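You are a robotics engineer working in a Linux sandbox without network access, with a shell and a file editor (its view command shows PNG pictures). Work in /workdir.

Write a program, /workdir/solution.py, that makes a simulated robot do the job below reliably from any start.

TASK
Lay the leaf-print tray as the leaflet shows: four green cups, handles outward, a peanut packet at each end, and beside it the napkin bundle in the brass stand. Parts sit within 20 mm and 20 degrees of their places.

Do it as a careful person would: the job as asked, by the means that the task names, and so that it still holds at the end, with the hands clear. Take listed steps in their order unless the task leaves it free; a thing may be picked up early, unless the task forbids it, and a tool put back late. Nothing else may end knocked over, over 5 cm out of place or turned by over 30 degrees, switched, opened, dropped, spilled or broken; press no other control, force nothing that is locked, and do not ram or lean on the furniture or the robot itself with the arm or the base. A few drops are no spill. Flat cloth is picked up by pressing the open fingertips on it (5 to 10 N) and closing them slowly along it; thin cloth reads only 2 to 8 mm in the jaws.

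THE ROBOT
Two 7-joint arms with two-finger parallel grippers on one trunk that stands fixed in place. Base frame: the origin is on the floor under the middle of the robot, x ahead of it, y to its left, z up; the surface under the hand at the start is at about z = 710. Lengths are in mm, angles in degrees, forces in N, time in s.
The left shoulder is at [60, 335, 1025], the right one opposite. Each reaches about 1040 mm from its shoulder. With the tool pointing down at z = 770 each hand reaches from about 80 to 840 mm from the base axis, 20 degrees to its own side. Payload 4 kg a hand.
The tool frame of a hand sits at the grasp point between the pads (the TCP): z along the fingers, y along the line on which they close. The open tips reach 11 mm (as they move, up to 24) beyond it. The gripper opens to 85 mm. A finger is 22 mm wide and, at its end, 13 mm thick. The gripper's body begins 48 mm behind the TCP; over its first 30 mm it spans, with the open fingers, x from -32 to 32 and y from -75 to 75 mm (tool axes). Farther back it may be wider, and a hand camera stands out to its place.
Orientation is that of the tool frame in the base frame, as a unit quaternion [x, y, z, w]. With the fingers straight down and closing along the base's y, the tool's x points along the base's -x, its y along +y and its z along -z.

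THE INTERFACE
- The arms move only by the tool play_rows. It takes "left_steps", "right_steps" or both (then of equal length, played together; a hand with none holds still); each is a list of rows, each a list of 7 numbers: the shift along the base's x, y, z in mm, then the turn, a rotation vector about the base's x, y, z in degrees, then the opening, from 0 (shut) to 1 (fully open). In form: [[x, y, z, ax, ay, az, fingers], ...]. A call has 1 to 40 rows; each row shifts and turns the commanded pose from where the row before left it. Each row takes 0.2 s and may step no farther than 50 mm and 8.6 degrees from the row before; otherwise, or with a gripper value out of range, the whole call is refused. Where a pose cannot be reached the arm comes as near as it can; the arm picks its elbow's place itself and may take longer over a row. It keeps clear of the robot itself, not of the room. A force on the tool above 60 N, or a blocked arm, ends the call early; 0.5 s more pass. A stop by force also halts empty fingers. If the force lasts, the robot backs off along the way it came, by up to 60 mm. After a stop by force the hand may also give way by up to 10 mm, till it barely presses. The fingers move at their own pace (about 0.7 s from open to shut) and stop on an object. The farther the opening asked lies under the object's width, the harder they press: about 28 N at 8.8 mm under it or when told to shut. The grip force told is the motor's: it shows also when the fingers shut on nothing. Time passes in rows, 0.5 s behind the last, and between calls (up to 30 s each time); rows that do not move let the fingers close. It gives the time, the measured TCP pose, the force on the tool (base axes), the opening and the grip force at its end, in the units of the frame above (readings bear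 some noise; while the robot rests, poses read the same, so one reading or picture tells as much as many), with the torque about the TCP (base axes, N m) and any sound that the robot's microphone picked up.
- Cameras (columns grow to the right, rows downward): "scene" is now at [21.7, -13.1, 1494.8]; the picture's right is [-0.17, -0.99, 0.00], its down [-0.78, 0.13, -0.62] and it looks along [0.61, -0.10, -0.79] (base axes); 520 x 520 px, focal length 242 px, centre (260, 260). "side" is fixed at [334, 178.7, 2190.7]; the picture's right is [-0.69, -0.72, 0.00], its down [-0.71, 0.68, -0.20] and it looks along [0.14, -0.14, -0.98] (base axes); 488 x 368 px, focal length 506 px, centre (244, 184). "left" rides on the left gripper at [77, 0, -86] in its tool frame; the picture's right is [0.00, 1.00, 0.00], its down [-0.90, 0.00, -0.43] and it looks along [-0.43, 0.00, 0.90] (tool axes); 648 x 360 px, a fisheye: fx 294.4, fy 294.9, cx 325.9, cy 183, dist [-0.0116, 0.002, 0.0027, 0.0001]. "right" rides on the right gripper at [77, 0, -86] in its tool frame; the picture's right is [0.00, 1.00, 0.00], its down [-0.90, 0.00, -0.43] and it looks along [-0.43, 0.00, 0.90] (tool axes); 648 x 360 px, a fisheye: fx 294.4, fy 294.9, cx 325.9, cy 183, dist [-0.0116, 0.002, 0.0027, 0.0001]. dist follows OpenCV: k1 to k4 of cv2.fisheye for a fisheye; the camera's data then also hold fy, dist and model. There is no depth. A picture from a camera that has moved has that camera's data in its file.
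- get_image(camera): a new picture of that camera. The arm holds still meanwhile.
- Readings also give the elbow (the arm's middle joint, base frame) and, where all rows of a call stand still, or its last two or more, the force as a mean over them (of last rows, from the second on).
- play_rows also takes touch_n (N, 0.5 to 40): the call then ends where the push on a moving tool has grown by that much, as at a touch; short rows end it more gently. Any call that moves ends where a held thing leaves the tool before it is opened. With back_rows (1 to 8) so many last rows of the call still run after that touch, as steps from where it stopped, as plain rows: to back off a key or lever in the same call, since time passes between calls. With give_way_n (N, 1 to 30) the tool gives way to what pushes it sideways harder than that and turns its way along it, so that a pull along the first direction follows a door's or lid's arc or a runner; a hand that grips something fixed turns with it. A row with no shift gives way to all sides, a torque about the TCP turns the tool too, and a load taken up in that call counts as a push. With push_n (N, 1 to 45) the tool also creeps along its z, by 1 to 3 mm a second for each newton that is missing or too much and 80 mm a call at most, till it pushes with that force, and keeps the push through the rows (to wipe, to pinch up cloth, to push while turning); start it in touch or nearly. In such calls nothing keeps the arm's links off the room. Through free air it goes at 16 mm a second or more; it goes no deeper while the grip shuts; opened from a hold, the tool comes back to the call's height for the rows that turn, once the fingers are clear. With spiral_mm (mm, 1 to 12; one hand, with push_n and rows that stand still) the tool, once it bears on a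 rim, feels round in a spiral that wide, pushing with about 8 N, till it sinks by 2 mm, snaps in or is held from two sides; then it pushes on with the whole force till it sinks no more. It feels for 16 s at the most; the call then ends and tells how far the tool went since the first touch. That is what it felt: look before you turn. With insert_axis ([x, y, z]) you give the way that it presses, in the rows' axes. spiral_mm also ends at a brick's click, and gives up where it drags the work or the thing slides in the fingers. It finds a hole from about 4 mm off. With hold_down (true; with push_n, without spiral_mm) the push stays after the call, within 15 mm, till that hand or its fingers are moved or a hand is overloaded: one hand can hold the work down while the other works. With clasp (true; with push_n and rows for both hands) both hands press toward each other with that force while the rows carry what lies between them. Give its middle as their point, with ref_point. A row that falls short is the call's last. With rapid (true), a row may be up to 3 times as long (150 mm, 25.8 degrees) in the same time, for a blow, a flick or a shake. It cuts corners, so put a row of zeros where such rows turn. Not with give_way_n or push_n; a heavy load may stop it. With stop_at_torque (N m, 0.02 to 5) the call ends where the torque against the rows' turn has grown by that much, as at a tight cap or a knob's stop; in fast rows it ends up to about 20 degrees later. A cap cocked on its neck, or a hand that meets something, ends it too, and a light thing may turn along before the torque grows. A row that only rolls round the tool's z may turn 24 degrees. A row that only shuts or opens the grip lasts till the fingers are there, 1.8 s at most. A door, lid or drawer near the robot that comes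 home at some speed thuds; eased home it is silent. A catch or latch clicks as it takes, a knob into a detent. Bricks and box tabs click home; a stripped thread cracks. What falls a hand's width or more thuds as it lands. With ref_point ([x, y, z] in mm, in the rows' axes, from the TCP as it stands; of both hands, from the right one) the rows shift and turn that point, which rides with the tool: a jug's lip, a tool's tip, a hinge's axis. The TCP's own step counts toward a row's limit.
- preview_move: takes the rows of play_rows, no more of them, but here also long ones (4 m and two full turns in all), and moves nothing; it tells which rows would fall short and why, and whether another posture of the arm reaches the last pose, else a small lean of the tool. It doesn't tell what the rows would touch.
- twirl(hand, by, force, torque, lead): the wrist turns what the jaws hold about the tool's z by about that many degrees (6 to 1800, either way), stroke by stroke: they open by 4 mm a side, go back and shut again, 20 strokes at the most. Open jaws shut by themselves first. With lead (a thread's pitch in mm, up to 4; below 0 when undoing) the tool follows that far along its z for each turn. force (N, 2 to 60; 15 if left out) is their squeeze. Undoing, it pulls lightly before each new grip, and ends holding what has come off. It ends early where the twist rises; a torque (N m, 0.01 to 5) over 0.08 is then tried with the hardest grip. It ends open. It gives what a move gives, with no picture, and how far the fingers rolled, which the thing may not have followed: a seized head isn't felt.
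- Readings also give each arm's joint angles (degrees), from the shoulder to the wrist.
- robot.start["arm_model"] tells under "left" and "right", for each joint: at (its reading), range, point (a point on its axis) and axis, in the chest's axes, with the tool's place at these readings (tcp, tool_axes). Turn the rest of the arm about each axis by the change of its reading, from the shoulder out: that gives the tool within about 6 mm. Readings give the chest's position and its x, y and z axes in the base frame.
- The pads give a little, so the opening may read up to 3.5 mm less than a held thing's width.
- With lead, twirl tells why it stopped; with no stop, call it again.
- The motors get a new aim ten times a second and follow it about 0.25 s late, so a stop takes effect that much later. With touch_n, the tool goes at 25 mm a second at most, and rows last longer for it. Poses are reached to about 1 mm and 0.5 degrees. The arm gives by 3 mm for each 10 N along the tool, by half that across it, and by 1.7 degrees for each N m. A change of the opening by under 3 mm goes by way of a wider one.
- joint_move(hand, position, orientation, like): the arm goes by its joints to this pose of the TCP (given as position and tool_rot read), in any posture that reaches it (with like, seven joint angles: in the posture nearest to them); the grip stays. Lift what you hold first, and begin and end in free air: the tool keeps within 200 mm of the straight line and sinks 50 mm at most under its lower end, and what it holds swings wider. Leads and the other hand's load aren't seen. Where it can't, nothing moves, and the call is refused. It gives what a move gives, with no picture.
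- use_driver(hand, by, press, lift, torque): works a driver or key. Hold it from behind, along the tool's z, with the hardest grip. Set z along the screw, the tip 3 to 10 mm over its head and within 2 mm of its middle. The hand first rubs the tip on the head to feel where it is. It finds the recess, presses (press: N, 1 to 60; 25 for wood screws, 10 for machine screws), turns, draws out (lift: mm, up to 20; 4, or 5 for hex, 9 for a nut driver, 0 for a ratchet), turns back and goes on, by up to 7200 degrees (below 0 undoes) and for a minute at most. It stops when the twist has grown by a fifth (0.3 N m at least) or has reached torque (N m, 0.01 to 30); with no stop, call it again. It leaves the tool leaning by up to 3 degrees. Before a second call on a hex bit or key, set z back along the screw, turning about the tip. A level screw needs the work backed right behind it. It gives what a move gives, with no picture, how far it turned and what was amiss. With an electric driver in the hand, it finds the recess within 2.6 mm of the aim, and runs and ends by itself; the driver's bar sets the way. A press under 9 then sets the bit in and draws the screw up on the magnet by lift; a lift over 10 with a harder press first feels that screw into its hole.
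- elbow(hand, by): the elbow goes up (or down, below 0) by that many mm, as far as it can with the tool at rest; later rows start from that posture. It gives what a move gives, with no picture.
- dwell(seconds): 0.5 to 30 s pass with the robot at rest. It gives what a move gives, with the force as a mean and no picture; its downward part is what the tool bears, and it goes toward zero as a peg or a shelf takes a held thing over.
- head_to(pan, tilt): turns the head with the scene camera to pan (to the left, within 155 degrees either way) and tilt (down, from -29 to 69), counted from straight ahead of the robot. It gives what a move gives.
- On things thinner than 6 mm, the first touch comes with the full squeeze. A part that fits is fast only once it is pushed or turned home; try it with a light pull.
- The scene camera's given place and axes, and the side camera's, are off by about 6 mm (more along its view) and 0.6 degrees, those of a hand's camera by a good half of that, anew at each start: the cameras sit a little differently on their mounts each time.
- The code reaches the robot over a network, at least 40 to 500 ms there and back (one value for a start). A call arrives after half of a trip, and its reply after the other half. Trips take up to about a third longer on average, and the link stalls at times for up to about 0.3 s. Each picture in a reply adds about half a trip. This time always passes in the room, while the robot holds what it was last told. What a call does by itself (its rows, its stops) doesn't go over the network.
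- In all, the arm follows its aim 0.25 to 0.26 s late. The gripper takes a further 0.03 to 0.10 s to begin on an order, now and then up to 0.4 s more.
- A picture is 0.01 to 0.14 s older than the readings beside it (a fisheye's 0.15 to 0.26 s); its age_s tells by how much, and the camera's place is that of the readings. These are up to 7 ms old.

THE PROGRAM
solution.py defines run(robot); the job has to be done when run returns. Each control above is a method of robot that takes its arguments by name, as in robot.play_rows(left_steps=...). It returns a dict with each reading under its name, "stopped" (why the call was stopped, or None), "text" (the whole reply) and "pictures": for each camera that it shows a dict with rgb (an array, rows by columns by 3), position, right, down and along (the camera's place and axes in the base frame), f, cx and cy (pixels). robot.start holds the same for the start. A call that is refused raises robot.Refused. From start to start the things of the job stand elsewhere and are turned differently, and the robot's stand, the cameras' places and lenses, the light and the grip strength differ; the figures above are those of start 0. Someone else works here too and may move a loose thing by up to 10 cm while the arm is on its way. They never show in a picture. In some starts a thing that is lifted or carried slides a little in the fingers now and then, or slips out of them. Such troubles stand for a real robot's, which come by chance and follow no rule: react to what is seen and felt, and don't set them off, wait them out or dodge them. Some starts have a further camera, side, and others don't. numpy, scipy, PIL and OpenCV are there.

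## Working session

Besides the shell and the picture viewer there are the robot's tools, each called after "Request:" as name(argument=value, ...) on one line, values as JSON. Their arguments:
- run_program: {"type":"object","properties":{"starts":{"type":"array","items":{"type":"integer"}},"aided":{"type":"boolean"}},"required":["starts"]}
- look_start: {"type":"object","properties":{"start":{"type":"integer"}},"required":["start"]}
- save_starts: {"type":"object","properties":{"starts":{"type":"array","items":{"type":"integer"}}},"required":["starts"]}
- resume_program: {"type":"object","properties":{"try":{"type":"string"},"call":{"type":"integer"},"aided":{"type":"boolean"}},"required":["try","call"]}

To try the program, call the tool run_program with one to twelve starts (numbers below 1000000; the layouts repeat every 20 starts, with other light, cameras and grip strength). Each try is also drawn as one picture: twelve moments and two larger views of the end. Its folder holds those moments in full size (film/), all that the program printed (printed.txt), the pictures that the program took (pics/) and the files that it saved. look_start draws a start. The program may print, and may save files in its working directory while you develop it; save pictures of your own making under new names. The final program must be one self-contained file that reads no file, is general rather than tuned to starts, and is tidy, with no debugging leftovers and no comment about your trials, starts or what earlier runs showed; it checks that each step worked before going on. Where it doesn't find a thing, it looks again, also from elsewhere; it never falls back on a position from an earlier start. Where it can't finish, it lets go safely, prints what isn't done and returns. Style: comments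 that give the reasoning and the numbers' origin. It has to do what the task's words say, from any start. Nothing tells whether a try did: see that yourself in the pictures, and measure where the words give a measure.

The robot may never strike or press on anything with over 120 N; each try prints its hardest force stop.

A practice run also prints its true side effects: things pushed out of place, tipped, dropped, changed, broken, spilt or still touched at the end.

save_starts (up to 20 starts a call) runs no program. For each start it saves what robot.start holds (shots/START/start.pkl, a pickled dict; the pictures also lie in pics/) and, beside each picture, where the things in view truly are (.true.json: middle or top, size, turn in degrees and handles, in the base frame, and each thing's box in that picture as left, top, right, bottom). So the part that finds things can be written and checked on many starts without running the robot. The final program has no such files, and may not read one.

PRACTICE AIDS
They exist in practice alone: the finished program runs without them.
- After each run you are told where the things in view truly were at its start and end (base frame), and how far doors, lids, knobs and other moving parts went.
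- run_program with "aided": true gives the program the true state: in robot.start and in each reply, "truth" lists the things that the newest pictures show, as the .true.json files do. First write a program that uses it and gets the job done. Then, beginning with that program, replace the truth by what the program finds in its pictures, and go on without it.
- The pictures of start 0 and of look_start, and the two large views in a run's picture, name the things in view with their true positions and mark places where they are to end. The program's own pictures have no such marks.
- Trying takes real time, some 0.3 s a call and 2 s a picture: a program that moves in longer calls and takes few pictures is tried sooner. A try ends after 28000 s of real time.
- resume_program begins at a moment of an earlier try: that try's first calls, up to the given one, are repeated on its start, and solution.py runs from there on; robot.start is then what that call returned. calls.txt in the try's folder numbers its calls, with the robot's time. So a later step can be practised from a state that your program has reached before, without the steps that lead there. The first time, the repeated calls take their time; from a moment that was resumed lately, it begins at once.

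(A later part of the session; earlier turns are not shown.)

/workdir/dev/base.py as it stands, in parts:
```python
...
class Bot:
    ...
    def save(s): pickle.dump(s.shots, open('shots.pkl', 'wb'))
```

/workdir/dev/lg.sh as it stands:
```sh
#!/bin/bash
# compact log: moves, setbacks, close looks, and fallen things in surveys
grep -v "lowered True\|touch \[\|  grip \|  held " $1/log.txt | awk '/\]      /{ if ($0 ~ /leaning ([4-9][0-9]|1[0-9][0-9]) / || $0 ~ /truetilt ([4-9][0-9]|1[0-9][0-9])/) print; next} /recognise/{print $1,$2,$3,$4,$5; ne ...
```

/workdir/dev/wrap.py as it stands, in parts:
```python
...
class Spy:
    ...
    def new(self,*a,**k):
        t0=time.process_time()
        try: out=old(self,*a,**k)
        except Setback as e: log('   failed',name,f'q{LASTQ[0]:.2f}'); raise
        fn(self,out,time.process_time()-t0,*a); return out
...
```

View /workdir/runs/027_start213/film.png

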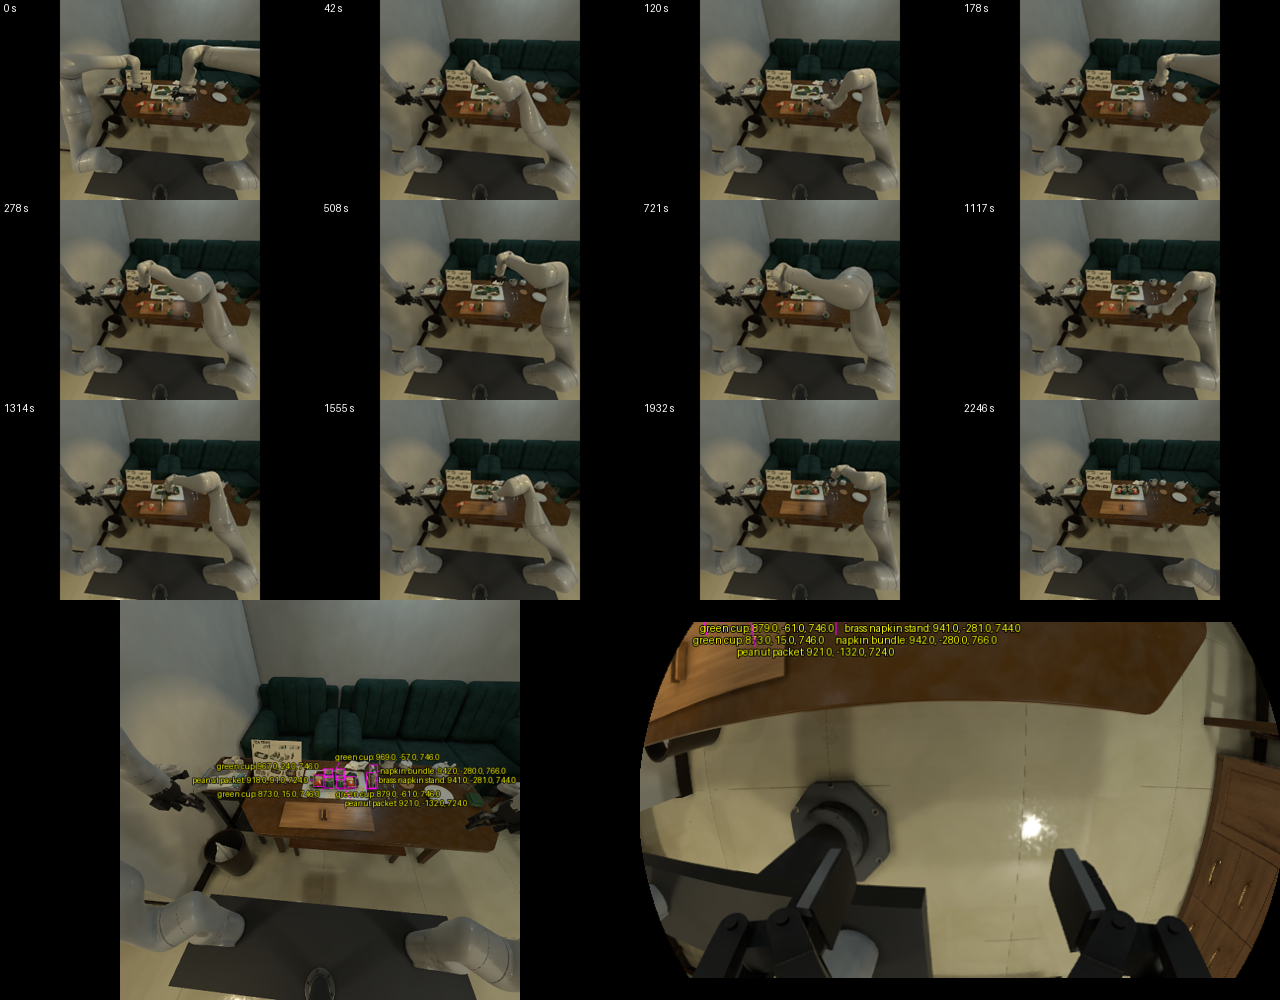

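```bash
cd /workdir && python3 -c "
from PIL import Image
ims=[Image.open(f'runs/027_start{n}/film.png').crop((280,740,420,820)).resize((1120,640),Image.LANCZOS) for n in (213,214)]
o=Image.new('RGB',(1120,1280)); o.paste(ims[0],(0,0)); o.paste(ims[1],(0,640)); o.save('tmp/z213.png')"; grep -n "tray at" runs/027_start214/log.txt | cut -c1-130; grep -n "tray at" runs/027_start217/log.txt | cut -c1-130
```

```text
2:[54 p7]      tray at (861, -120, 711), turned 1, leaning 0 q0.47 err [-0.6  2.4 -0.8] yaw 0 truetilt 0
18:[116 p13]      tray at (864, -114, 713), turned 6, leaning 0 q0.49 err [-0.   2.5  2.1] yaw -0 truetilt 0
29:[147 p16]      tray at (864, -114, 713), turned 6, leaning 0 q0.49 err [-0.   2.5  2.1] yaw -0 truetilt 0
45:[222 p22]      tray at (864, -114, 713), turned 6, leaning 0 q0.49 err [-0.   2.5  2.1] yaw -0 truetilt 0
56:[253 p25]      tray at (864, -114, 713), turned 6, leaning 0 q0.49 err [-0.   2.5  2.1] yaw -0 truetilt 0
73:[330 p31]      tray at (864, -114, 713), turned 6, leaning 0 q0.49 err [-0.   2.5  2.1] yaw -0 truetilt 0
84:[362 p34]      tray at (864, -114, 713), turned 6, leaning 0 q0.49 err [-0.   2.5  2.1] yaw -0 truetilt 0
123:[634 p51]      tray at (864, -114, 713), turned 6, leaning 0 q0.49 err [-1.   2.5  1.1] yaw 1 truetilt 0
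135:[669 p54]      tray at (864, -114, 713), turned 6, leaning 0 q0.49 err [-1.   2.5  1.1] yaw 1 truetilt 0
146:[723 p59]      tray at (864, -114, 713), turned 6, leaning 0 q0.49 err [-1.   2.5  1.1] yaw 1 truetilt 0
157:[774 p67]      tray at (864, -114, 713), turned 6, leaning 0 q0.49 err [-1.   2.5  1.1] yaw 1 truetilt 0
189:[1044 p81]      tray at (864, -114, 713), turned 6, leaning 0 q0.49 err [-1.   2.5  1.1] yaw 1 truetilt 0
200:[1072 p84]      tray at (864, -114, 713), turned 6, leaning 0 q0.49 err [-1.   2.5  1.1] yaw 1 truetilt 0
211:[1126 p89]      tray at (864, -114, 713), turned 6, leaning 0 q0.49 err [-1.   2.5  1.1] yaw 1 truetilt 0
222:[1175 p97]      tray at (864, -114, 713), turned 6, leaning 0 q0.49 err [-1.   2.5  1.1] yaw 1 truetilt 0
233:[1229 p102]      tray at (864, -114, 713), turned 6, leaning 0 q0.49 err [-1.   2.5  1.1] yaw 1 truetilt 0
244:[1281 p110]      tray at (864, -114, 713), turned 6, leaning 0 q0.49 err [-1.   2.5  1.1] yaw 1 truetilt 0
2:[55 p7]      tray at (862, -71, 711), turned 1, leaning 0 q0.48 err [ 0.3  1.  -0.5] yaw -1 truetilt 0
19:[115 p13]      tray at (862, -71, 711), turned 1, leaning 0 q0.48 err [0.3 1.  0.5] yaw -1 truetilt 0
30:[146 p16]      tray at (862, -71, 711), turned 1, leaning 0 q0.48 err [0.3 1.  0.5] yaw -1 truetilt 0
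62:[311 p29]      tray at (862, -71, 711), turned 1, leaning 0 q0.48 err [ 0.3  1.  -0.5] yaw -1 truetilt 0
87:[450 p40]      tray at (862, -71, 711), turned 1, leaning 0 q0.48 err [ 1.3  1.  -0.5] yaw -1 truetilt 0
98:[504 p45]      tray at (862, -71, 711), turned 1, leaning 0 q0.48 err [ 1.3  1.  -0.5] yaw -1 truetilt 0
109:[534 p50]      tray at (862, -71, 711), turned 1, leaning 0 q0.48 err [ 1.3  1.  -0.5] yaw -1 truetilt 0
125:[602 p56]      tray at (862, -71, 711), turned 1, leaning 0 q0.48 err [ 1.3  1.  -0.5] yaw -1 truetilt 0
136:[655 p61]      tray at (862, -71, 711), turned 1, leaning 0 q0.48 err [ 1.3  1.  -0.5] yaw -1 truetilt 0
147:[684 p66]      tray at (862, -71, 711), turned 1, leaning 0 q0.48 err [ 1.3  1.  -0.5] yaw -1 truetilt 0
177:[902 p78]      tray at (862, -71, 711), turned 1, leaning 0 q0.48 err [-0.7  1.   0.5] yaw -1 truetilt 0
188:[955 p83]      tray at (862, -71, 711), turned 1, leaning 0 q0.48 err [-0.7  1.   0.5] yaw -1 truetilt 0
199:[982 p88]      tray at (862, -71, 711), turned 1, leaning 0 q0.48 err [-0.7  1.   0.5] yaw -1 truetilt 0
215:[1064 p94]      tray at (862, -71, 711), turned 1, leaning 0 q0.48 err [-2.7  2.  -0.5] yaw -1 truetilt 0
226:[1117 p99]      tray at (862, -71, 711), turned 1, leaning 0 q0.48 err [-2.7  2.  -0.5] yaw -1 truetilt 0
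237:[1146 p104]      tray at (862, -71, 711), turned 1, leaning 0 q0.48 err [-2.7  2.  -0.5] yaw -1 truetilt 0
268:[1372 p116]      tray at (862, -71, 711), turned 1, leaning 0 q0.48 err [-2.7  3.  -0.5] yaw -1 truetilt 0
279:[1426 p121]      tray at (862, -71, 711), turned 1, leaning 0 q0.48 err [-2.7  3.  -0.5] yaw -1 truetilt 0
290:[1454 p126]      tray at (862, -71, 711), turned 1, leaning 0 q0.48 err [-2.7  3.  -0.5] yaw -1 truetilt 0
306:[1532 p132]      tray at (862, -71, 711), turned 1, leaning 0 q0.48 err [-2.7  3.  -0.5] yaw -1 truetilt 0
317:[1586 p137]      tray at (862, -71, 711), turned 1, leaning 0 q0.48 err [-2.7  3.  -0.5] yaw -1 truetilt 0
328:[1612 p142]      tray at (862, -71, 711), turned 1, leaning 0 q0.48 err [-2.7  3.  -0.5] yaw -1 truetilt 0
345:[1692 p149]      tray at (862, -71, 711), turned 1, leaning 0 q0.48 err [-2.7  3.  -0.5] yaw -1 truetilt 0
356:[1745 p154]      tray at (862, -71, 711), turned 1, leaning 0 q0.48 err [-2.7  3.  -0.5] yaw -1 truetilt 0
367:[1775 p159]      tray at (862, -71, 711), turned 1, leaning 0 q0.48 err [-2.7  3.  -0.5] yaw -1 truetilt 0
383:[1848 p165]      tray at (862, -71, 711), turned 1, leaning 0 q0.48 err [-2.7  3.  -0.5] yaw -1 truetilt 0
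394:[1901 p170]      tray at (862, -71, 711), turned 1, leaning 0 q0.48 err [-2.7  3.  -0.5] yaw -1 truetilt 0
405:[1930 p175]      tray at (862, -71, 711), turned 1, leaning 0 q0.48 err [-2.7  3.  -0.5] yaw -1 truetilt 0
428:[2120 p189]      tray at (862, -71, 711), turned 1, leaning 0 q0.48 err [-2.7  2.  -0.5] yaw -1 truetilt 0
439:[2173 p194]      tray at (862, -71, 711), turned 1, leaning 0 q0.48 err [-2.7  2.  -0.5] yaw -1 truetilt 0
450:[2201 p199]      tray at (862, -71, 711), turned 1, leaning 0 q0.48 err [-2.7  2.  -0.5] yaw -1 truetilt 0
465:[2269 p205]      tray at (862, -71, 711), turned 1, leaning 0 q0.48 err [-2.7  2.  -0.5] yaw -1 truetilt 0
476:[2322 p210]      tray at (862, -71, 711), turned 1, leaning 0 q0.48 err [-2.7  2.  -0.5] yaw -1 truetilt 0
487:[2352 p215]      tray at (862, -71, 711), turned 1, leaning 0 q0.48 err [-2.7  2.  -0.5] yaw -1 truetilt 0
504:[2475 p223]      tray at (862, -71, 711), turned 1, leaning 0 q0.48 err [-2.7  2.  -0.5] yaw -1 truetilt 0
515:[2528 p228]      tray at (862, -71, 711), turned 1, leaning 0 q0.48 err [-2.7  2.  -0.5] yaw -1 truetilt 0
526:[2558 p233]      tray at (862, -71, 711), turned 1, leaning 0 q0.48 err [-2.7  2.  -0.5] yaw -1 truetilt 0
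537:[2608 p238]      tray at (862, -71, 711), turned 1, leaning 0 q0.48 err [-2.7  2.  -0.5] yaw -1 truetilt 0
548:[2638 p243]      tray at (862, -71, 711), turned 1, leaning 0 q0.48 err [-2.7  2.  -0.5] yaw -1 truetilt 0
```

View /workdir/tmp/z213.png

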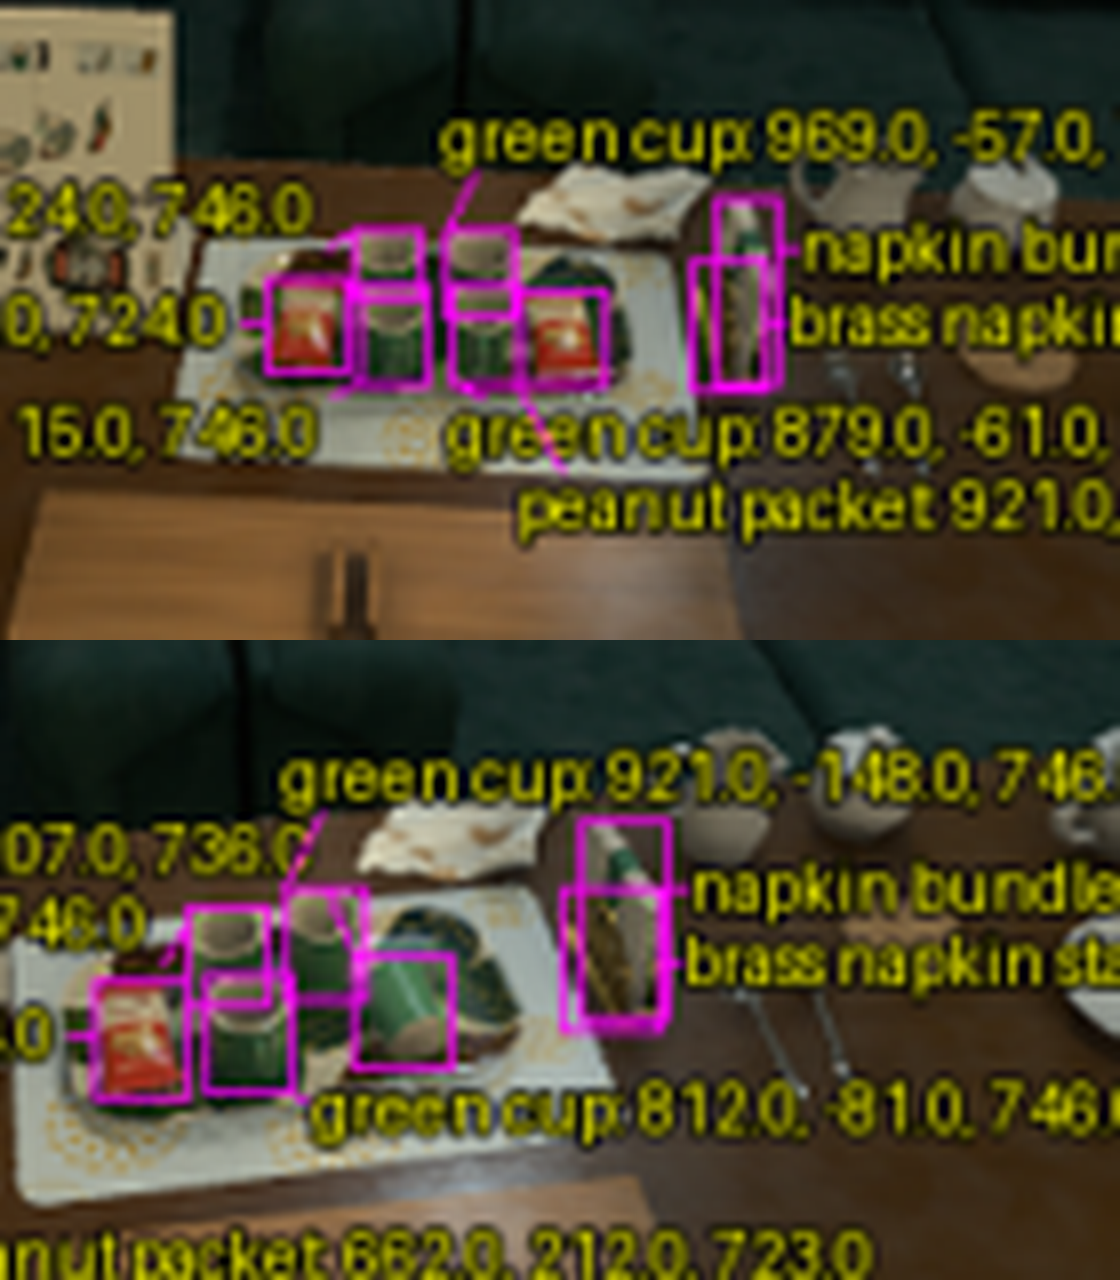

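```bash
cd /workdir && W=150 bash dev/lg.sh runs/027_start217 | head -110
```

```text
[55 p7] recognise True 11s
[55 p7] MOVE cup at (653, -183, 718) t 4 l 0 -> [903.6 -31.2 714. ] yaw 1 tip 0 | right pitch 58 cost 1.0 room [10.4 50.5] 2s
[75 p8] close cup at (653, -183, 718) t 4 l 0 q0.97 err [ 0.9 -0.7 -0.5] yaw -1 truetilt 0
[86 p8] text heard: thud
[88 p8] DROP cup [ 739.2 -130.4 814.8]
[88 p8] SETBACK no hold of the cup
[115 p13] recognise True 9s
[115 p13] cup at (699, -151, 737) t -30 l 83 q0.48 err [ 0.8 -1.2 3.2] yaw 24 truetilt 84
[146 p16] recognise True 15s
[146 p16] cup at (699, -151, 737) t -29 l 83 q0.49 err [ 0.6 -1.2 2.8] yaw 25 truetilt 84
[146 p16] MOVE cup at (699, -151, 737) t -29 l 83 -> [ 636. -213.6 752.1] yaw 94 tip 86 | right pitch 7 cost 1.7 room [ 7.3 77.9] 6s
[181 p17] close cup at (699, -151, 737) t -29 l 83 q0.44 err [ 0.6 -1.2 2.8] yaw 25 truetilt 84
[213 p19] close cup at (639, -210, 752) t 101 l 86 q0.56 err [3.4 2.4 8.9] yaw 38 truetilt 84
[213 p19] MOVE cup at (639, -210, 752) t 101 l 86 -> [ 607.8 -212.9 719. ] yaw -60 tip 0 | right pitch 19 cost 1.5 room [32.6 22.2] 1s
[224 p20] close cup at (633, -211, 752) t 99 l 86 q0.52 err [-2.3 1.8 8.8] yaw 36 truetilt 84
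[254 p22] close cup at (618, -215, 718) t -66 l 0 q0.78 err [ 0.2 -1.5 -0.5] yaw 1 truetilt 0
[254 p22] MOVE cup at (618, -215, 718) t -66 l 0 -> [903.6 -31.2 714. ] yaw 1 tip 0 | right pitch 50 cost 1.0 room [27.7 78.8] 2s
[269 p23] close cup at (618, -215, 718) t -66 l 0 q0.96 err [ 0.2 -1.5 -0.5] yaw 1 truetilt 0
[284 p24] text heard: thud
[286 p24] DROP cup [866.2 -56.1 815.2]
[286 p24] SETBACK no hold of the cup
[311 p29] recognise True 6s
[311 p29] MOVE cup at (836, -73, 714) t -15 l 0 -> [903.6 -31.2 714. ] yaw 1 tip 0 | right pitch 50 cost 0.5 room [16.7 78.8] 2s
[325 p30] close cup at (836, -73, 714) t -15 l 0 q0.70 err [ 0.7 -1.4 -0.5] yaw -0 truetilt 0
[346 p32] close cup at (910, -34, 714) t -2 l 0 q0.75 err [ 0.7 -0.7 -0.5] yaw 1 truetilt 0
[346 p32] MOVE cup at (452, -64, 718) t -49 l 0 -> [ 905. -109.2 714. ] yaw 1 tip 0 | right pitch 58 cost 2.0 room [49. 9.3] 1s
[361 p33] close cup at (452, -64, 718) t -46 l 0 q0.94 err [-5.1 -0.8 1.5] yaw 4 truetilt 13
[395 p35] close cup at (915, -103, 714) t -5 l 0 q0.53 err [ 1.5 -1.2 -0.5] yaw 1 truetilt 0
[450 p40] recognise True 5s
[504 p45] recognise True 5s
[534 p50] recognise True 10s
[534 p50] MOVE cup at (681, -99, 715) t 170 l 12 -> [819.6 -32.8 714. ] yaw -179 tip 0 | right pitch 21 cost 0.2 room [34. 33.4] 37s
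[568 p51] close cup at (681, -99, 715) t 170 l 12 q0.81 err [-1. -1.5 1.1] yaw -1 truetilt 12
[578 p51] DROP cup [680.8 -98.2 754.7]
[578 p51] SETBACK no hold of the cup
[602 p56] recognise True 6s
[655 p61] recognise True 6s
[684 p66] recognise True 12s
[684 p66] MOVE cup at (685, -97, 715) t 167 l 11 -> [819.6 -32.8 714. ] yaw -179 tip 0 | right pitch 23 cost 0.2 room [33.7 24. ] 38s
[718 p67] close cup at (685, -97, 715) t 167 l 11 q0.75 err [-0.8 -1. 0.4] yaw 1 truetilt 11
[746 p69] close cup at (820, -33, 714) t -176 l 0 q0.73 err [-0.4 -0.5 -0.5] yaw 3 truetilt 0
[746 p69] MOVE cup at (499, -283, 717) t 163 l 15 -> [ 821. -110.7 714. ] yaw -179 tip 0 | right pitch 34 cost 2.4 room [99. 11.5] 37s
[785 p70] close cup at (499, -283, 717) t 166 l 15 q0.86 err [-0.6 -1.1 0.6] yaw 4 truetilt 16
[811 p72] close cup at (821, -111, 714) t 178 l 0 q0.69 err [-1. -0.4 -0.5] yaw 1 truetilt 0
[811 p72] MOVE stand at (581, 57, 718) t -3 l 0 -> [ 867.2 -334.9 710. ] yaw 1 tip 0 | right pitch 33 cost 0.6 room [18.8 99. ] 36s
[856 p73] close stand at (581, 57, 718) t -3 l 0 q0.63 err [ 0. -0.5 0. ] yaw 1 truetilt 0
[878 p73] DROP stand [721.2 -18.1 815. ]
[878 p73] SETBACK no hold of the stand
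[902 p78] recognise True 5s
[955 p83] recognise True 4s
[982 p88] recognise True 8s
[982 p88] MOVE stand at (720, 52, 728) t -0 l 0 -> [ 867.2 -334.9 710. ] yaw 1 tip 0 | right pitch 33 cost 0.6 room [23. 99.] 31s
[1022 p89] close stand at (720, 52, 728) t -0 l 0 q0.54 err [ 2.8 -0.6 4. ] yaw -0 truetilt 5
[1040 p89] DROP stand [719. 52.9 804.4]
[1040 p89] SETBACK no hold of the stand
[1064 p94] recognise True 5s
[1117 p99] recognise True 4s
[1146 p104] recognise True 11s
[1146 p104] MOVE stand at (719, 55, 728) t 2 l 0 -> [ 867.2 -334.9 710. ] yaw 1 tip 0 | right pitch 24 cost 0.7 room [30.7 99. ] 37s
[1186 p105] close stand at (719, 55, 728) t 2 l 0 q0.49 err [ 3.7 -0. 5. ] yaw -0 truetilt 5
[1223 p107] close stand at (867, -335, 710) t 1 l 0 q0.65 err [0.2 0.1 0. ] yaw 0 truetilt 0
[1223 p107] MOVE bundle at (577, -0, 719) t -4 l 0 -> [ 867.2 -334.9 713. ] yaw 1 tip 0 | right pitch 33 cost 0.3 room [99. 10.5] 34s
[1263 p108] close bundle at (577, -0, 719) t -4 l 0 q0.92 err [ 0.1 -0.3 1.4] yaw -0 truetilt 0
[1278 p109] close stand at (867, -335, 710) t 1 l 0 q0.68 err [0.2 0.1 0. ] yaw 0 truetilt 0
[1294 p110] close bundle at (867, -335, 713) t 1 l 0 q0.91 err [ 0.2 0.1 -0.5] yaw 0 truetilt 0
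[1294 p110] MOVE packet at (585, 127, 718) t -6 l 0 -> [ 864.4 -184.9 728. ] yaw 1 tip 15 | right pitch 33 cost 1.8 room [10. 12.5] 46s
[1333 p111] close packet at (585, 127, 718) t -6 l 0 q0.61 err [-1.4 -0.9 -0.5] yaw 0 truetilt 0
[1344 p111] stop play_rows row 9 (right hand): the held thing left the tool [698.6 127.2 798.4] [-0.2 -0.5 0.2]
[1348 p111] SETBACK no hold of the packet
[1372 p116] recognise True 5s
[1426 p121] recognise True 5s
[1454 p126] recognise True 11s
[1454 p126] MOVE packet at (630, 125, 718) t -6 l 0 -> [ 864.4 -184.9 728. ] yaw 1 tip 15 | right pitch 33 cost 1.8 room [10. 11.1] 48s
[1491 p127] close packet at (630, 125, 718) t -6 l 0 q0.64 err [-0.8 -1.5 -0.5] yaw -0 truetilt 0
[1508 p127] DROP packet [ 692.3 -166.3 775.6]
[1508 p127] SETBACK no hold of the packet
[1532 p132] recognise True 5s
[1586 p137] recognise True 4s
[1612 p142] recognise True 7s
[1612 p142] MOVE packet at (705, -125, 712) t -1 l 0 -> [ 864.4 -184.9 733.7] yaw 1 tip 21 | right pitch 24 cost 2.1 room [19.4 12.9] 39s
[1648 p143] close packet at (705, -125, 712) t -1 l 0 q0.59 err [-1.3 -0.6 0.9] yaw 0 truetilt 2
[1669 p144] DROP packet [ 850.7 -185.2 774. ]
[1669 p144] SETBACK no hold of the packet
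[1692 p149] recognise True 9s
[1745 p154] recognise True 6s
[1775 p159] recognise True 9s
[1775 p159] MOVE packet at (807, -186, 720) t 1 l 13 -> [860.2 43. 733.7] yaw 1 tip 21 | right pitch 37 cost 4.4 room [11.2 8.1] 46s
[1811 p160] close packet at (807, -186, 720) t 1 l 13 q0.65 err [-0.9 -1.3 1.3] yaw -0 truetilt 13
[1823 p160] DROP packet [ 737.4 -188. 764.1]
[1823 p160] SETBACK no hold of the packet
[1848 p165] recognise True 4s
[1901 p170] recognise True 4s
[1930 p175] recognise True 10s
[1930 p175] MOVE packet at (809, -180, 720) t 4 l 12 -> [860.2 43. 733.7] yaw 1 tip 21 | right pitch 46 cost 4.6 room [15.7 8. ] 66s
[1969 p176] close packet at (809, -180, 720) t 4 l 12 q0.59 err [-0.9 -1. 1.7] yaw -0 truetilt 11
[2000 p178] close packet at (859, 40, 714) t -1 l 0 q0.61 err [-0.5 -0.5 -0.5] yaw 0 truetilt 0
[2000 p178] MOVE packet at (624, 210, 718) t 177 l 0 -> [620.3 192.2 719. ] yaw 60 tip 0 | left pitch 0 cost 4.8 room [10. 14.] 41s
[2073 p183] close packet at (624, 210, 718) t 177 l 0 q0.60 err [ 2.2 -1.6 -0.5] yaw 0 truetilt 0
[2084 p184] stop play_rows row 22 (left hand): the held thing left the tool [620.6 191.7 779. ] [ 0.9 0.2 -0.9]
[2091 p184] SETBACK no hold of the packet
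[2120 p189] recognise True 5s
[2173 p194] recognise True 5s
[2201 p199] recognise True 10s
[2201 p199] MOVE packet at (604, 205, 718) t 53 l 0 -> [ 864.4 -184.9 728. ] yaw 1 tip 15 | right pitch 33 cost 1.8 room [10. 11.1] 41s
[2236 p200] close packet at (604, 205, 718) t 53 l 0 q0.60 err [-0.2 -1.3 -0.5] yaw -0 truetilt 0
[2243 p200] failed pick q0.60
[2244 p200] SETBACK no hold of the packet
[2269 p205] recognise True 6s
[2322 p210] recognise True 5s
[2352 p215] recognise True 12s
```

```bash
cd /workdir && W=150 bash dev/lg.sh runs/027_start214 | head -90; grep -h "tray at" runs/02[23]*/log.txt | awk '{print $11}' | sort | uniq -c
```

```text
[54 p7] recognise True 12s
[54 p7] MOVE cup at (662, -325, 718) t -45 l 0 -> [902.6 -79.8 714. ] yaw 1 tip 0 | right pitch 58 cost 0.8 room [56.3 54.8] 2s
[76 p8] close cup at (662, -325, 718) t -45 l 0 q0.96 err [ 0.6 1.1 -0.5] yaw 1 truetilt 0
[88 p8] DROP cup [ 823.1 -159.2 755.1]
[88 p8] SETBACK no hold of the cup
[116 p13] recognise True 10s
[116 p13] cup at (801, -205, 744) t -46 l 85 q0.57 err [-0.5 0.4 5.6] yaw 27 truetilt 84
[147 p16] recognise True 15s
[147 p16] cup at (801, -205, 742) t -43 l 85 q0.56 err [0.3 0.7 3.1] yaw 30 truetilt 84
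[147 p16] MOVE cup at (488, -279, 718) t -93 l 0 -> [902. -71.6 714. ] yaw 6 tip 0 | right pitch 50 cost 1.4 room [16.7 36.8] 5s
[182 p17] close cup at (488, -279, 718) t -93 l 0 q0.96 err [ 0. 0.2 -0.5] yaw -0 truetilt 0
[194 p17] DROP cup [ 488.3 -279.1 811.3]
[194 p17] SETBACK no hold of the cup
[222 p22] recognise True 9s
[222 p22] cup at (800, -205, 744) t -46 l 86 q0.55 err [-1.1 0.5 5.4] yaw 27 truetilt 84
[253 p25] recognise True 14s
[253 p25] cup at (802, -205, 741) t -44 l 87 q0.55 err [0.4 0.2 1.7] yaw 29 truetilt 84
[253 p25] MOVE cup at (489, -276, 718) t -93 l 0 -> [902. -71.6 714. ] yaw 6 tip 0 | right pitch 42 cost 1.5 room [29.1 45.7] 6s
[290 p26] close cup at (489, -276, 718) t -93 l 0 q0.97 err [-0.7 1. -0.5] yaw -1 truetilt 0
[297 p26] text heard: thud
[302 p26] DROP cup [ 489.1 -276.2 815.1]
[302 p26] SETBACK no hold of the cup
[330 p31] recognise True 11s
[330 p31] cup at (800, -205, 744) t -48 l 85 q0.53 err [-0.9 0.4 5.4] yaw 25 truetilt 84
[362 p34] recognise True 18s
[362 p34] cup at (801, -205, 741) t -44 l 85 q0.54 err [0.3 0.6 2.7] yaw 29 truetilt 84
[362 p34] MOVE cup at (489, -276, 718) t -93 l 0 -> [902. -71.6 714. ] yaw 6 tip 0 | right pitch 50 cost 1.6 room [18.5 40.8] 6s
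[403 p35] close cup at (489, -276, 718) t -93 l 0 q0.96 err [-0.7 -2. -0.5] yaw 1 truetilt 0
[438 p37] close cup at (902, -72, 714) t 6 l 0 q0.75 err [ 0.9 1.4 -0.5] yaw 1 truetilt 0
[438 p37] MOVE cup at (513, -123, 718) t -132 l 0 -> [ 529.6 -173.7 718.5] yaw 60 tip 0 | right pitch 0 cost 4.2 room [28.9 70.6] 13s
[462 p38] close cup at (513, -123, 718) t -129 l 0 q0.77 err [-0.8 0.1 -0.5] yaw 3 truetilt 0
[490 p40] close cup at (530, -174, 718) t 60 l 0 q0.78 err [-0.4 -0. -0.5] yaw 3 truetilt 0
[490 p40] MOVE cup at (530, -174, 718) t 60 l 0 -> [ 909.6 -149.2 714. ] yaw 6 tip 0 | right pitch 50 cost 2.2 room [71.2 8. ] 6s
[513 p41] close cup at (530, -174, 718) t 60 l 0 q0.94 err [-0.4 -0. -0.5] yaw 3 truetilt 0
[544 p43] close cup at (910, -149, 714) t 6 l 0 q0.65 err [ 0.5 -0.2 -0.5] yaw 3 truetilt 0
[544 p43] MOVE cup at (678, -133, 716) t 136 l 14 -> [818.4 -79.8 714. ] yaw -174 tip 0 | right pitch 19 cost 0.2 room [11.8 21.4] 6s
[561 p44] close cup at (678, -133, 716) t 136 l 14 q0.81 err [-0.9 2.1 0. ] yaw 1 truetilt 15
[586 p46] close cup at (818, -80, 714) t -171 l 0 q0.69 err [-3.5 -0.3 -0.5] yaw 2 truetilt 0
[634 p51] recognise True 11s
[634 p51] cup at (800, -205, 744) t -48 l 86 q0.57 err [-1.7 1.1 5.4] yaw 25 truetilt 84
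[652 p52] REFUSED joint_move it found no way there; nothing moved
[669 p54] recognise True 20s
[669 p54] cup at (802, -205, 742) t -43 l 86 q0.54 err [-0.6 1.4 2.9] yaw 30 truetilt 84
[723 p59] recognise True 8s
[723 p59] cup at (801, -205, 743) t -47 l 86 q0.54 err [-1.5 1.1 4.7] yaw 26 truetilt 84
[774 p67] recognise True 30s
[774 p67] cup at (802, -205, 741) t -45 l 86 q0.54 err [-0.4 1.4 2.7] yaw 28 truetilt 84
[774 p67] MOVE stand at (574, 4, 718) t 0 l 0 -> [ 889.8 -377.2 710. ] yaw 6 tip 0 | right pitch 33 cost 0.8 room [18.4 99. ] 25s
[820 p68] close stand at (574, 4, 718) t 0 l 0 q0.54 err [-0.6 0.7 0. ] yaw 0 truetilt 0
[859 p70] close stand at (890, -377, 710) t 6 l 0 q0.71 err [-0.2 -0.2 0. ] yaw -0 truetilt 0
[859 p70] MOVE bundle at (574, -54, 718) t -0 l 0 -> [ 889.8 -377.2 713. ] yaw 6 tip 0 | right pitch 33 cost 0.5 room [99. 10.5] 22s
[891 p71] close bundle at (574, -54, 718) t -0 l 0 q0.93 err [-0.5 1.4 0.8] yaw -0 truetilt 0
[906 p72] close stand at (890, -377, 710) t 6 l 0 q0.70 err [-0.2 -0.2 0. ] yaw -0 truetilt 0
[922 p73] close bundle at (890, -377, 713) t 6 l 0 q0.91 err [-0.2 -0.2 -0.5] yaw -0 truetilt 0
[922 p73] MOVE packet at (644, 84, 718) t -3 l 0 -> [852.8 -1. 733.7] yaw 6 tip 21 | right pitch 50 cost 3.2 room [10. 11.9] 27s
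[962 p74] close packet at (644, 84, 718) t -3 l 0 q0.66 err [-1.5 0.9 -0.5] yaw 0 truetilt 0
[986 p76] close packet at (851, 3, 714) t 4 l 0 q0.68 err [-2.3 0.3 -0.5] yaw 0 truetilt 0
[1044 p81] recognise True 7s
[1044 p81] cup at (800, -205, 744) t -47 l 86 q0.54 err [-1.8 1.4 5.5] yaw 26 truetilt 84
[1072 p84] recognise True 13s
[1072 p84] cup at (801, -205, 742) t -43 l 86 q0.52 err [-0.6 1.5 2.9] yaw 30 truetilt 84
[1126 p89] recognise True 6s
[1126 p89] cup at (800, -205, 744) t -48 l 86 q0.56 err [-1.8 1.1 5.3] yaw 25 truetilt 84
[1175 p97] recognise True 27s
[1175 p97] cup at (802, -205, 741) t -45 l 86 q0.55 err [-0.3 1.3 2.4] yaw 28 truetilt 84
[1229 p102] recognise True 9s
[1229 p102] cup at (800, -205, 744) t -49 l 86 q0.56 err [-1.7 1.1 5.2] yaw 24 truetilt 84
[1281 p110] recognise True 25s
[1281 p110] cup at (802, -205, 741) t -43 l 86 q0.54 err [-0.3 1.5 2.2] yaw 30 truetilt 84
    115 0
```

```bash
cd /workdir && cat src/e_plan.py
```

```text
# ----------------------------------------------------------------------------------------------
# Planning
# ----------------------------------------------------------------------------------------------

SAFE_Z = TABLE_Z + 215   # a joint move may sink 50 mm; from here it stays well over the bundle
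LEAST_ROOM = 2           # round the hand; a close look places a part about this well
SLIDE = 22               # a part that slides down by 15 mm and turns 7 degrees hangs so much lower
# The stand waits so close beside the bundle that a hand round both its plates would hit the bundle.
# It is taken by one plate, with a 13 mm finger in the middle of its 19 mm slot.
GRIP_WIDTH = {'cup': 58, 'packet': 54, 'stand': 2.5, 'bundle': 15}
# How far the fingers may be open round each part, the narrowest first.
OPENINGS = {'cup': range(68, 83, 2), 'packet': range(64, 79, 2), 'stand': [9], 'bundle': range(25, 40, 2)}


@functools.cache
def grasps(kind):
    """The tool poses, in a part's own frame, that can hold it, and a cost for each.

    Steep, deep and central grasps cost least; the others are there for far places, which the hand
    reaches only when it leans, and for narrow ones.
    """
    width, pitches = GRIP_WIDTH[kind], (-15, 0, 12, 24, 33, 42, 50, 58)
    # Each contact: a point between the pads, how far the fingertips pass it, and the cost of that.
    if kind == 'cup':
        contacts = [((0, 0, 59), depth, cost) for depth, cost in ((24, 0), (16, 0.3))]
        pitches += (68, 77)   # for one that lies on its side
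    elif kind == 'packet':
        contacts = [((x, 0, z), None, (x / 36) ** 2 / 2 + cost) for x in (-36, -24, -12, 0, 12, 24, 36)
                    for z, cost in ((2.5, 0), (5.5, 1))]
    elif kind == 'stand':
        contacts = [((x, y, 3 + 65 * math.sqrt(1 - (x / 66) ** 2)), depth, (x / 30) ** 2 + cost)
                    for x in (-24, -12, 0, 12, 24) for y in (-10.75, 10.75)
                    for depth, cost in ((28, 0), (21, 0.4))]
    else:
        contacts = [((x, 0, 105), 28, (x / 30) ** 2) for x in (-30, -15, 0, 15)]
    tools, costs = [], []
    for bearing, pitch, (point, depth, cost) in itertools.product(
            range(0, 360, 15 if kind == 'cup' else 180), pitches, contacts):
        axes = pointing(bearing, pitch)
        if depth is None:   # on a flat packet the point is the pads' lowest corner
            tcp = point + 11 * np.sign(pitch) * axes[:, 0] - tip_reach(width) * axes[:, 2]
        else:
            tcp = point + (depth - tip_reach(width)) * axes[:, 2]
        tools.append(pose(tcp, axes))
        costs.append(cost + (pitch / 60) ** 2 / 2)
    # A lying cup can also be taken by its two ends, to lay it down where it is easier to stand up.
    for bearing, roll in itertools.product(range(0, 360, 15) if kind == 'cup' else (), (90, -90)):
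        axes = pointing(bearing, 90) @ turn(roll * Z)
        tools.append(pose(31.5 * Z + (2 - tip_reach(63)) * axes[:, 2], axes))
        costs.append(1)
    tools, costs = np.array(tools), np.array(costs)
    own = Thing(kind, pose()).distance(carried(tools, hand_points(OPENINGS[kind][0], kind != 'stand'))).min(1)
    return tools[own > 2], costs[own > 2]


def carried(poses, points):
    """The same points at each of several poses."""
    return points @ np.swapaxes(poses[:, :3, :3], 1, 2) + poses[:, None, :3, 3]


def at_height(tools, z):
    tools = tools.copy()
    tools[..., 2, 3] = z
    return tools


def sampled(way):
    """Poses along a way, about 15 mm or degrees apart."""
    return np.array([between(a, b, share) for a, b in zip(way, way[1:])
                     for share in np.linspace(0, 1, 2 + int(max(gap(a, b)) / 15))])


class Scene:
    """What is known of the table."""

    def __init__(self):
        self.tray = self.board = None
        self.parts = []

    @property
    def things(self):
        return [thing for thing in (self.tray, self.board, *self.parts) if thing]

    def of_kind(self, kind):
        return [part for part in self.parts if part.kind == kind]

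    @contextlib.contextmanager
    def without(self, part):
        """Leaves a part out of the scene for a while."""
        self.parts.remove(part)
        try:
            yield
        finally:
            self.parts.append(part)

    def in_stand(self, bundle):
        """Whether the bundle stands in the stand's slot, down on its base and near its middle."""
        offsets = [local(stand.T, bundle.T[:3, 3]) - 3 * Z for stand in self.of_kind('stand')]
        return tilt_of(bundle.T) < 12 and any((abs(offset) < (12, 7, 7)).all() for offset in offsets)

    def ground(self, points):
        """The height of the table, the board or the tray under each point."""
        board = plan_distance(local(self.board.T, points), (95, 265), 0)
        tray = plan_distance(local(self.tray.T, points), (97.5, 172.5), 60)
        # The tray's floor curves up over its last 23 mm to a rim 14 mm higher.
        return TABLE_Z + np.maximum(BOARD_TOP * ramp(board, 3, 1),
                                    (1 + TRAY_FLOOR + 14 * ramp(tray, -23, 0) ** 1.5) * ramp(tray, 4, 2))

    def room(self, points, without, ground=4):
        """The least distance of each row of points from all things but those in `without`.

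        Heights are known better than places, so height over the ground counts `ground` times.
        """
        least = np.full(points.shape[:-1], 99.0)
        low = points[..., 2] < TABLE_Z + 50
        if ground:
            least[low] = ground * (points[low][:, 2] - self.ground(points[low]))
        for thing in self.things:
            near = points[..., 2] < TABLE_Z + 30 + max(high[2] for _, high, _ in SOLIDS[thing.kind])
            if thing.kind != 'tray':
                near &= abs(points[..., 0] - thing.T[0, 3]) < 140
                near &= abs(points[..., 1] - thing.T[1, 3]) < 140
            if thing not in without:
                least[near] = np.minimum(least[near], thing.distance(points[near]))
        return least.min(-1)

    def hand_room(self, part, tools, opening=None):
        """The room round a hand at each of several poses: open, and shut on the part."""
        points = np.r_[hand_points(opening or OPENINGS[part.kind][0]), *finger_blocks(GRIP_WIDTH[part.kind])]
        return self.room(carried(tools, points), [part])

    def resting(self, kind, T):
        """Pose T, moved up or down till the part rests on the ground."""
        points = apply(T, part_points(kind))
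        return shifted(T, Z * (self.ground(points) - points[:, 2]).max())

    def free_spots(self, part):
        """The roomiest places on the board to set a part down."""
        # They keep 50 mm from the board's edge and 70 mm from each other.
        spots = apply(self.board.T, grid(range(-45, 46, 15), range(-210, 211, 15), (BOARD_TOP,)))
        room = self.room(spots[:, None] + 10 * Z, [part], ground=0)
        worth = np.minimum(room, 95) - 0.05 * np.linalg.norm(spots - part.T[:3, 3], axis=1)
        while worth.max() > 25:
            spot = spots[worth.argmax()]
            yield spot
            worth[np.linalg.norm(spots - spot, axis=1) < 70] = 0


class Move:
    """One pick and place: which hand takes the part how, and where it sets it down."""

    def __init__(self, part, start, goal, hand, index, posture, cost):
        self.part, self.start, self.goal, self.hand = part, start, goal, hand
        self.index, self.posture, self.cost = index, posture, cost
        self.grasp = grasps(part.kind)[0][index]
        self.trail = []   # the tool's poses so far with the part in the air


def cheapest(moves):
    return min(filter(None, moves), key=lambda move: move.cost, default=None)


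class Planner:
    """Finds moves. The hand comes and goes straight up and down, so only its lowest poses can be tight."""

    def __init__(self, scene, hand_costs):
        self.scene, self.hand_costs = scene, hand_costs
        self.failed = []   # moves that did not work out
        self.least_room = LEAST_ROOM

    def tightness(self, part, T, wanted=True):
        """A cost for each grasp of a part at pose T, infinite if the hand has too little room."""
        tools = T @ grasps(part.kind)[0]
        # The hand leans by 66 degrees at most, but by 80 to stand up a part that has fallen over.
        wanted = wanted & (tools[:, 2, 2] < (-0.17 if fallen(part.T) else -0.4))
        room = np.full(len(tools), -99.0)
        room[wanted] = self.scene.hand_room(part, tools[wanted])
        # Room over 12 mm costs nothing; the least allowed costs as much as a strained arm.
        return np.where(room > self.least_room, 3 * (np.maximum(12 - room, 0) / 10) ** 2, np.inf)

    def is_free(self, part, T, margin):
        """Whether a part would have room at pose T. The stand and the bundle belong together."""
        without = [part] + (self.scene.of_kind('stand') if part.kind == 'bundle' else [])
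        return self.scene.room(apply(T, part_points(part.kind)), without, ground=0) > margin

    def move(self, part, start, goal, costs):
        """The best move from start to goal, given what each grasp costs at the two ends."""
        tools, own_costs = grasps(part.kind)
        indices = np.flatnonzero(np.isfinite(costs))
        # Near a half turn, a slightly corrected start would send the hand round the other way.
        if not len(indices) or gap(start, goal)[1] > 170:
            return None
        way = [start] + [shifted(between(start, goal, s), 90 * Z) for s in np.linspace(0, 1, 7)] + [goal]
        paths = np.array(way) @ tools[indices, None]
        paths = np.concatenate([at_height(paths[:, :1], SAFE_Z), paths, at_height(paths[:, -1:], SAFE_Z)], 1)
        moves = []
        for hand, hand_cost in self.hand_costs.items():
            total, posture = strain(hand, paths)
            total += hand_cost + (costs + own_costs)[indices]
            for old in self.failed:   # a grasp that has failed here gives way to any decent other one
                if old.hand == hand and old.part.kind == part.kind and gap(old.start, start)[0] < 15:
                    unlike = np.linalg.norm(tools[indices, :3, :3] - old.grasp[:3, :3], axis=(1, 2))
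                    total += 2 * (unlike < 0.1)
            best = total.argmin()
            if np.isfinite(total[best]):
                moves.append(Move(part, start, goal, hand, indices[best], posture[best], total[best]))
        return cheapest(moves)

    def plan(self, parts, goals):
        """The first move of the best way to bring one of the parts to one of the goals (pose, cost)."""
        plans = []
        for part in parts:
            pick = self.tightness(part, part.T)
            ends = [(T, cost + self.tightness(part, T)) for T, cost in goals if self.is_free(part, T, 3)]
            plans.append((part, pick, ends))
        best = cheapest(self.move(part, part.T, T, pick + end)
                        for part, pick, ends in plans for T, end in ends)
        # A second grasp costs as much as a rather tight or strained direct move.
        if not best or best.cost > 4.5:
            best = cheapest([best] + [self.regrasp(*plan) for plan in plans])
        return best

    def stops(self, part):
        """For each free spot, the poses in which a part could be set down there."""
        if part.kind == 'bundle':   # it stands safely only between its rails
            yield [self.scene.board.T @ pose((0, 15, BOARD_TOP), turn(yaw * Z)) for yaw in (0, 180)]
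            return
        for spot in itertools.islice(self.scene.free_spots(part), 4):
            poses = (pose(spot, turn(yaw * Z)) for yaw in range(0, 360, 20))
            yield [T for T in poses if self.is_free(part, T, 15)]

    def regrasp(self, part, pick, ends):
        """The best move to a stop on the board from which the part can go on to a goal."""
        ends = sorted(ends, key=lambda end: np.min(end[1]))[:4]
        wanted = np.isfinite([pick] + [end for _, end in ends]).any(0)
        best = None
        for poses in self.stops(part) if ends else ():
            for stop in poses:
                there = self.tightness(part, stop, wanted)
                first = self.move(part, part.T, stop, pick + there)
                second = first and cheapest(self.move(part, stop, T, there + end) for T, end in ends)
                if second:
                    first.cost += second.cost + 2
                    best = cheapest([best, first])
            if best and best.cost < 5:
                break
        return best

    def nearest_move(self, part, poses):
        """The best move that takes a part to any one of some poses."""
        pick = self.tightness(part, part.T)
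        return cheapest(self.move(part, part.T, T, pick + self.tightness(part, T, np.isfinite(pick)))
                        for T in poses)

    def aside(self, part):
        """The best move that takes a part out of the way."""
        stops = itertools.chain(*self.stops(part))
        return self.nearest_move(part, [T for T in stops if gap(T, part.T)[0] > 70])   # a cup's width away

    def stand_up(self, cup):
        """The best move that stands a lying cup on the board, or else lays it there so that it can be."""
        standing = list(itertools.chain(*self.stops(cup)))
        move = self.nearest_move(cup, standing)
        if move:
            return move
        # Lying on its wall and its handle, the cup's axis is 86 degrees off upright and the handle
        # 34 degrees below level. With the axis across the arm, a roll of the wrist stands it up.
        turns = [turn(yaw * Z) @ turn(86 * X) @ turn(roll * Z)
                 for yaw in (-60, -30, 0, 180, 210, 240) for roll in (-34, 214)]
        lying = [self.scene.resting('cup', pose(spot, rotation) @ pose(-MIDDLE['cup']))
                 for spot in itertools.islice(self.scene.free_spots(cup), 3) for rotation in turns]
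        moves = filter(None, (self.nearest_move(cup, [T]) for T in lying if self.is_free(cup, T, 15)))
        for move in sorted(moves, key=lambda move: move.cost):
            with self.scene.without(cup):
                if self.nearest_move(Thing('cup', move.goal), standing):
                    return move
        return None

    def routes(self, move):
        """Ways for a part, seen from above: straight, or along the lane between the board and the tray.

        The lane is entered squarely, or aslant where its far end is out of reach.
        """
        yield [move.start, move.goal]
        tray = upright(self.scene.tray.T)
        start, goal = local(tray, np.array([move.start[:3, 3], move.goal[:3, 3]]))
        # The tray ends at -98 and the board begins near -190.
        for slant, x in itertools.product((0, 0.5), (-170, -155, -185, -140)):
            points = np.array([start, (x, *(start + slant * (goal - start))[1:]), (x, *goal[1:]), goal])
            gone = np.r_[0, np.cumsum(np.linalg.norm(np.diff(points, axis=0), axis=1))]
            yield [pose(apply(tray, point), between(move.start, move.goal, share)[:3, :3])
                   for point, share in zip(points, gone / gone[-1])]

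    def way_over_things(self, part, route):
        """For how many mm a route leads a part's middle over other things or within a finger of them."""
        points = at_height(sampled(route), TABLE_Z + 25)[:, :3, 3]
        over = self.scene.room(points[1:, None], [part], ground=0) < 13
        return over @ np.linalg.norm(np.diff(points, axis=0), axis=1)

    def carry(self, move):
        """The tool's way from over the start to over the goal.

        A part may slip out, so it goes as low as it can, and round things rather than over them:
        a millimetre of way over something counts as much as one of height. It may also slide down
        in the fingers, and must then still pass with 8 mm to spare.
        """
        hand, load = hand_points(GRIP_WIDTH[move.part.kind]), local(move.grasp, part_points(move.part.kind))
        ways = []
        for route in self.routes(move):
            over = self.way_over_things(move.part, route)
            ways += [(height + over, at_height(np.array(route), TABLE_Z + height) @ move.grasp)
                     for height in range(45, 176, 10)]
        best, most = None, -np.inf
        for _, way in sorted(ways, key=lambda option: option[0]):
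            tools = sampled(way)
            # The straight way is known to be in reach.
            if len(way) == 2 or np.isfinite(strain(move.hand, tools[None])[0][0]):
                points = [carried(tools, np.r_[hand, load]), carried(tools, load) - SLIDE * Z]
                room = self.scene.room(np.concatenate(points, 1), [move.part]).min()
                if room > most:
                    best, most = list(way), room
            if most > 8:
                break
        return best


# The places (x, y, turn), measured on the leaflet's picture from above, in the tray's frame: x across
# the tray, away from the robot, and y along it, to the left. The steps come in the leaflet's order,
# the far cups first so that the hand need not reach over the near ones.
STEPS = [('cup', [(39, 39, 0), (39, -39, 0)]),
         ('cup', [(-39, 39, 180), (-39, -39, 180)]),
         ('stand', [(0, -264, 0)]),
         ('bundle', [(0, -264, 0)]),
         ('packet', [(0, 112, 0), (0, -112, 0)])]


def place_pose(scene, kind, place):
    x, y, yaw = place
    return scene.resting(kind, upright(scene.tray.T) @ pose((x, y, 0), turn(yaw * Z)))


def goals_for(scene, kind, place):
    """The poses (pose, cost) in which a part may be let go at a place."""
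    if kind == 'bundle':
        stand = scene.of_kind('stand')[0]
        return [(upright(stand.T) @ pose(3 * Z, turn(yaw * Z)), 0) for yaw in (0, 180)]
    # Cups and packets go 3 and 2 mm farther out than drawn, which leaves the fingers room between them.
    spread = {'cup': (3, 0, 0), 'packet': (0, 2, 0), 'stand': (0, 0, 0)}[kind]
    T = place_pose(scene, kind, place + np.sign(place) * spread)
    if kind == 'stand':
        return [(T @ pose(rotation=turn(yaw * Z)), 0) for yaw in (0, 180)]
    if kind == 'packet':
        # The hand's outer links stand out over the cups. Tipping the packet a little away from
        # them lifts the links clear; let go, it settles by a few millimetres.
        poses = [shifted(scene.resting(kind, T @ pose(rotation=turn(-np.sign(place[1]) * tip * X))), lift * Z)
                 for tip, lift in ((0, 0), (8, 2), (15, 3), (15, 7), (21, 5), (21, 10))]
        return [(goal, (goal[2, 3] - T[2, 3]) / 10) for goal in poses]
    return [(T, 0)]
```

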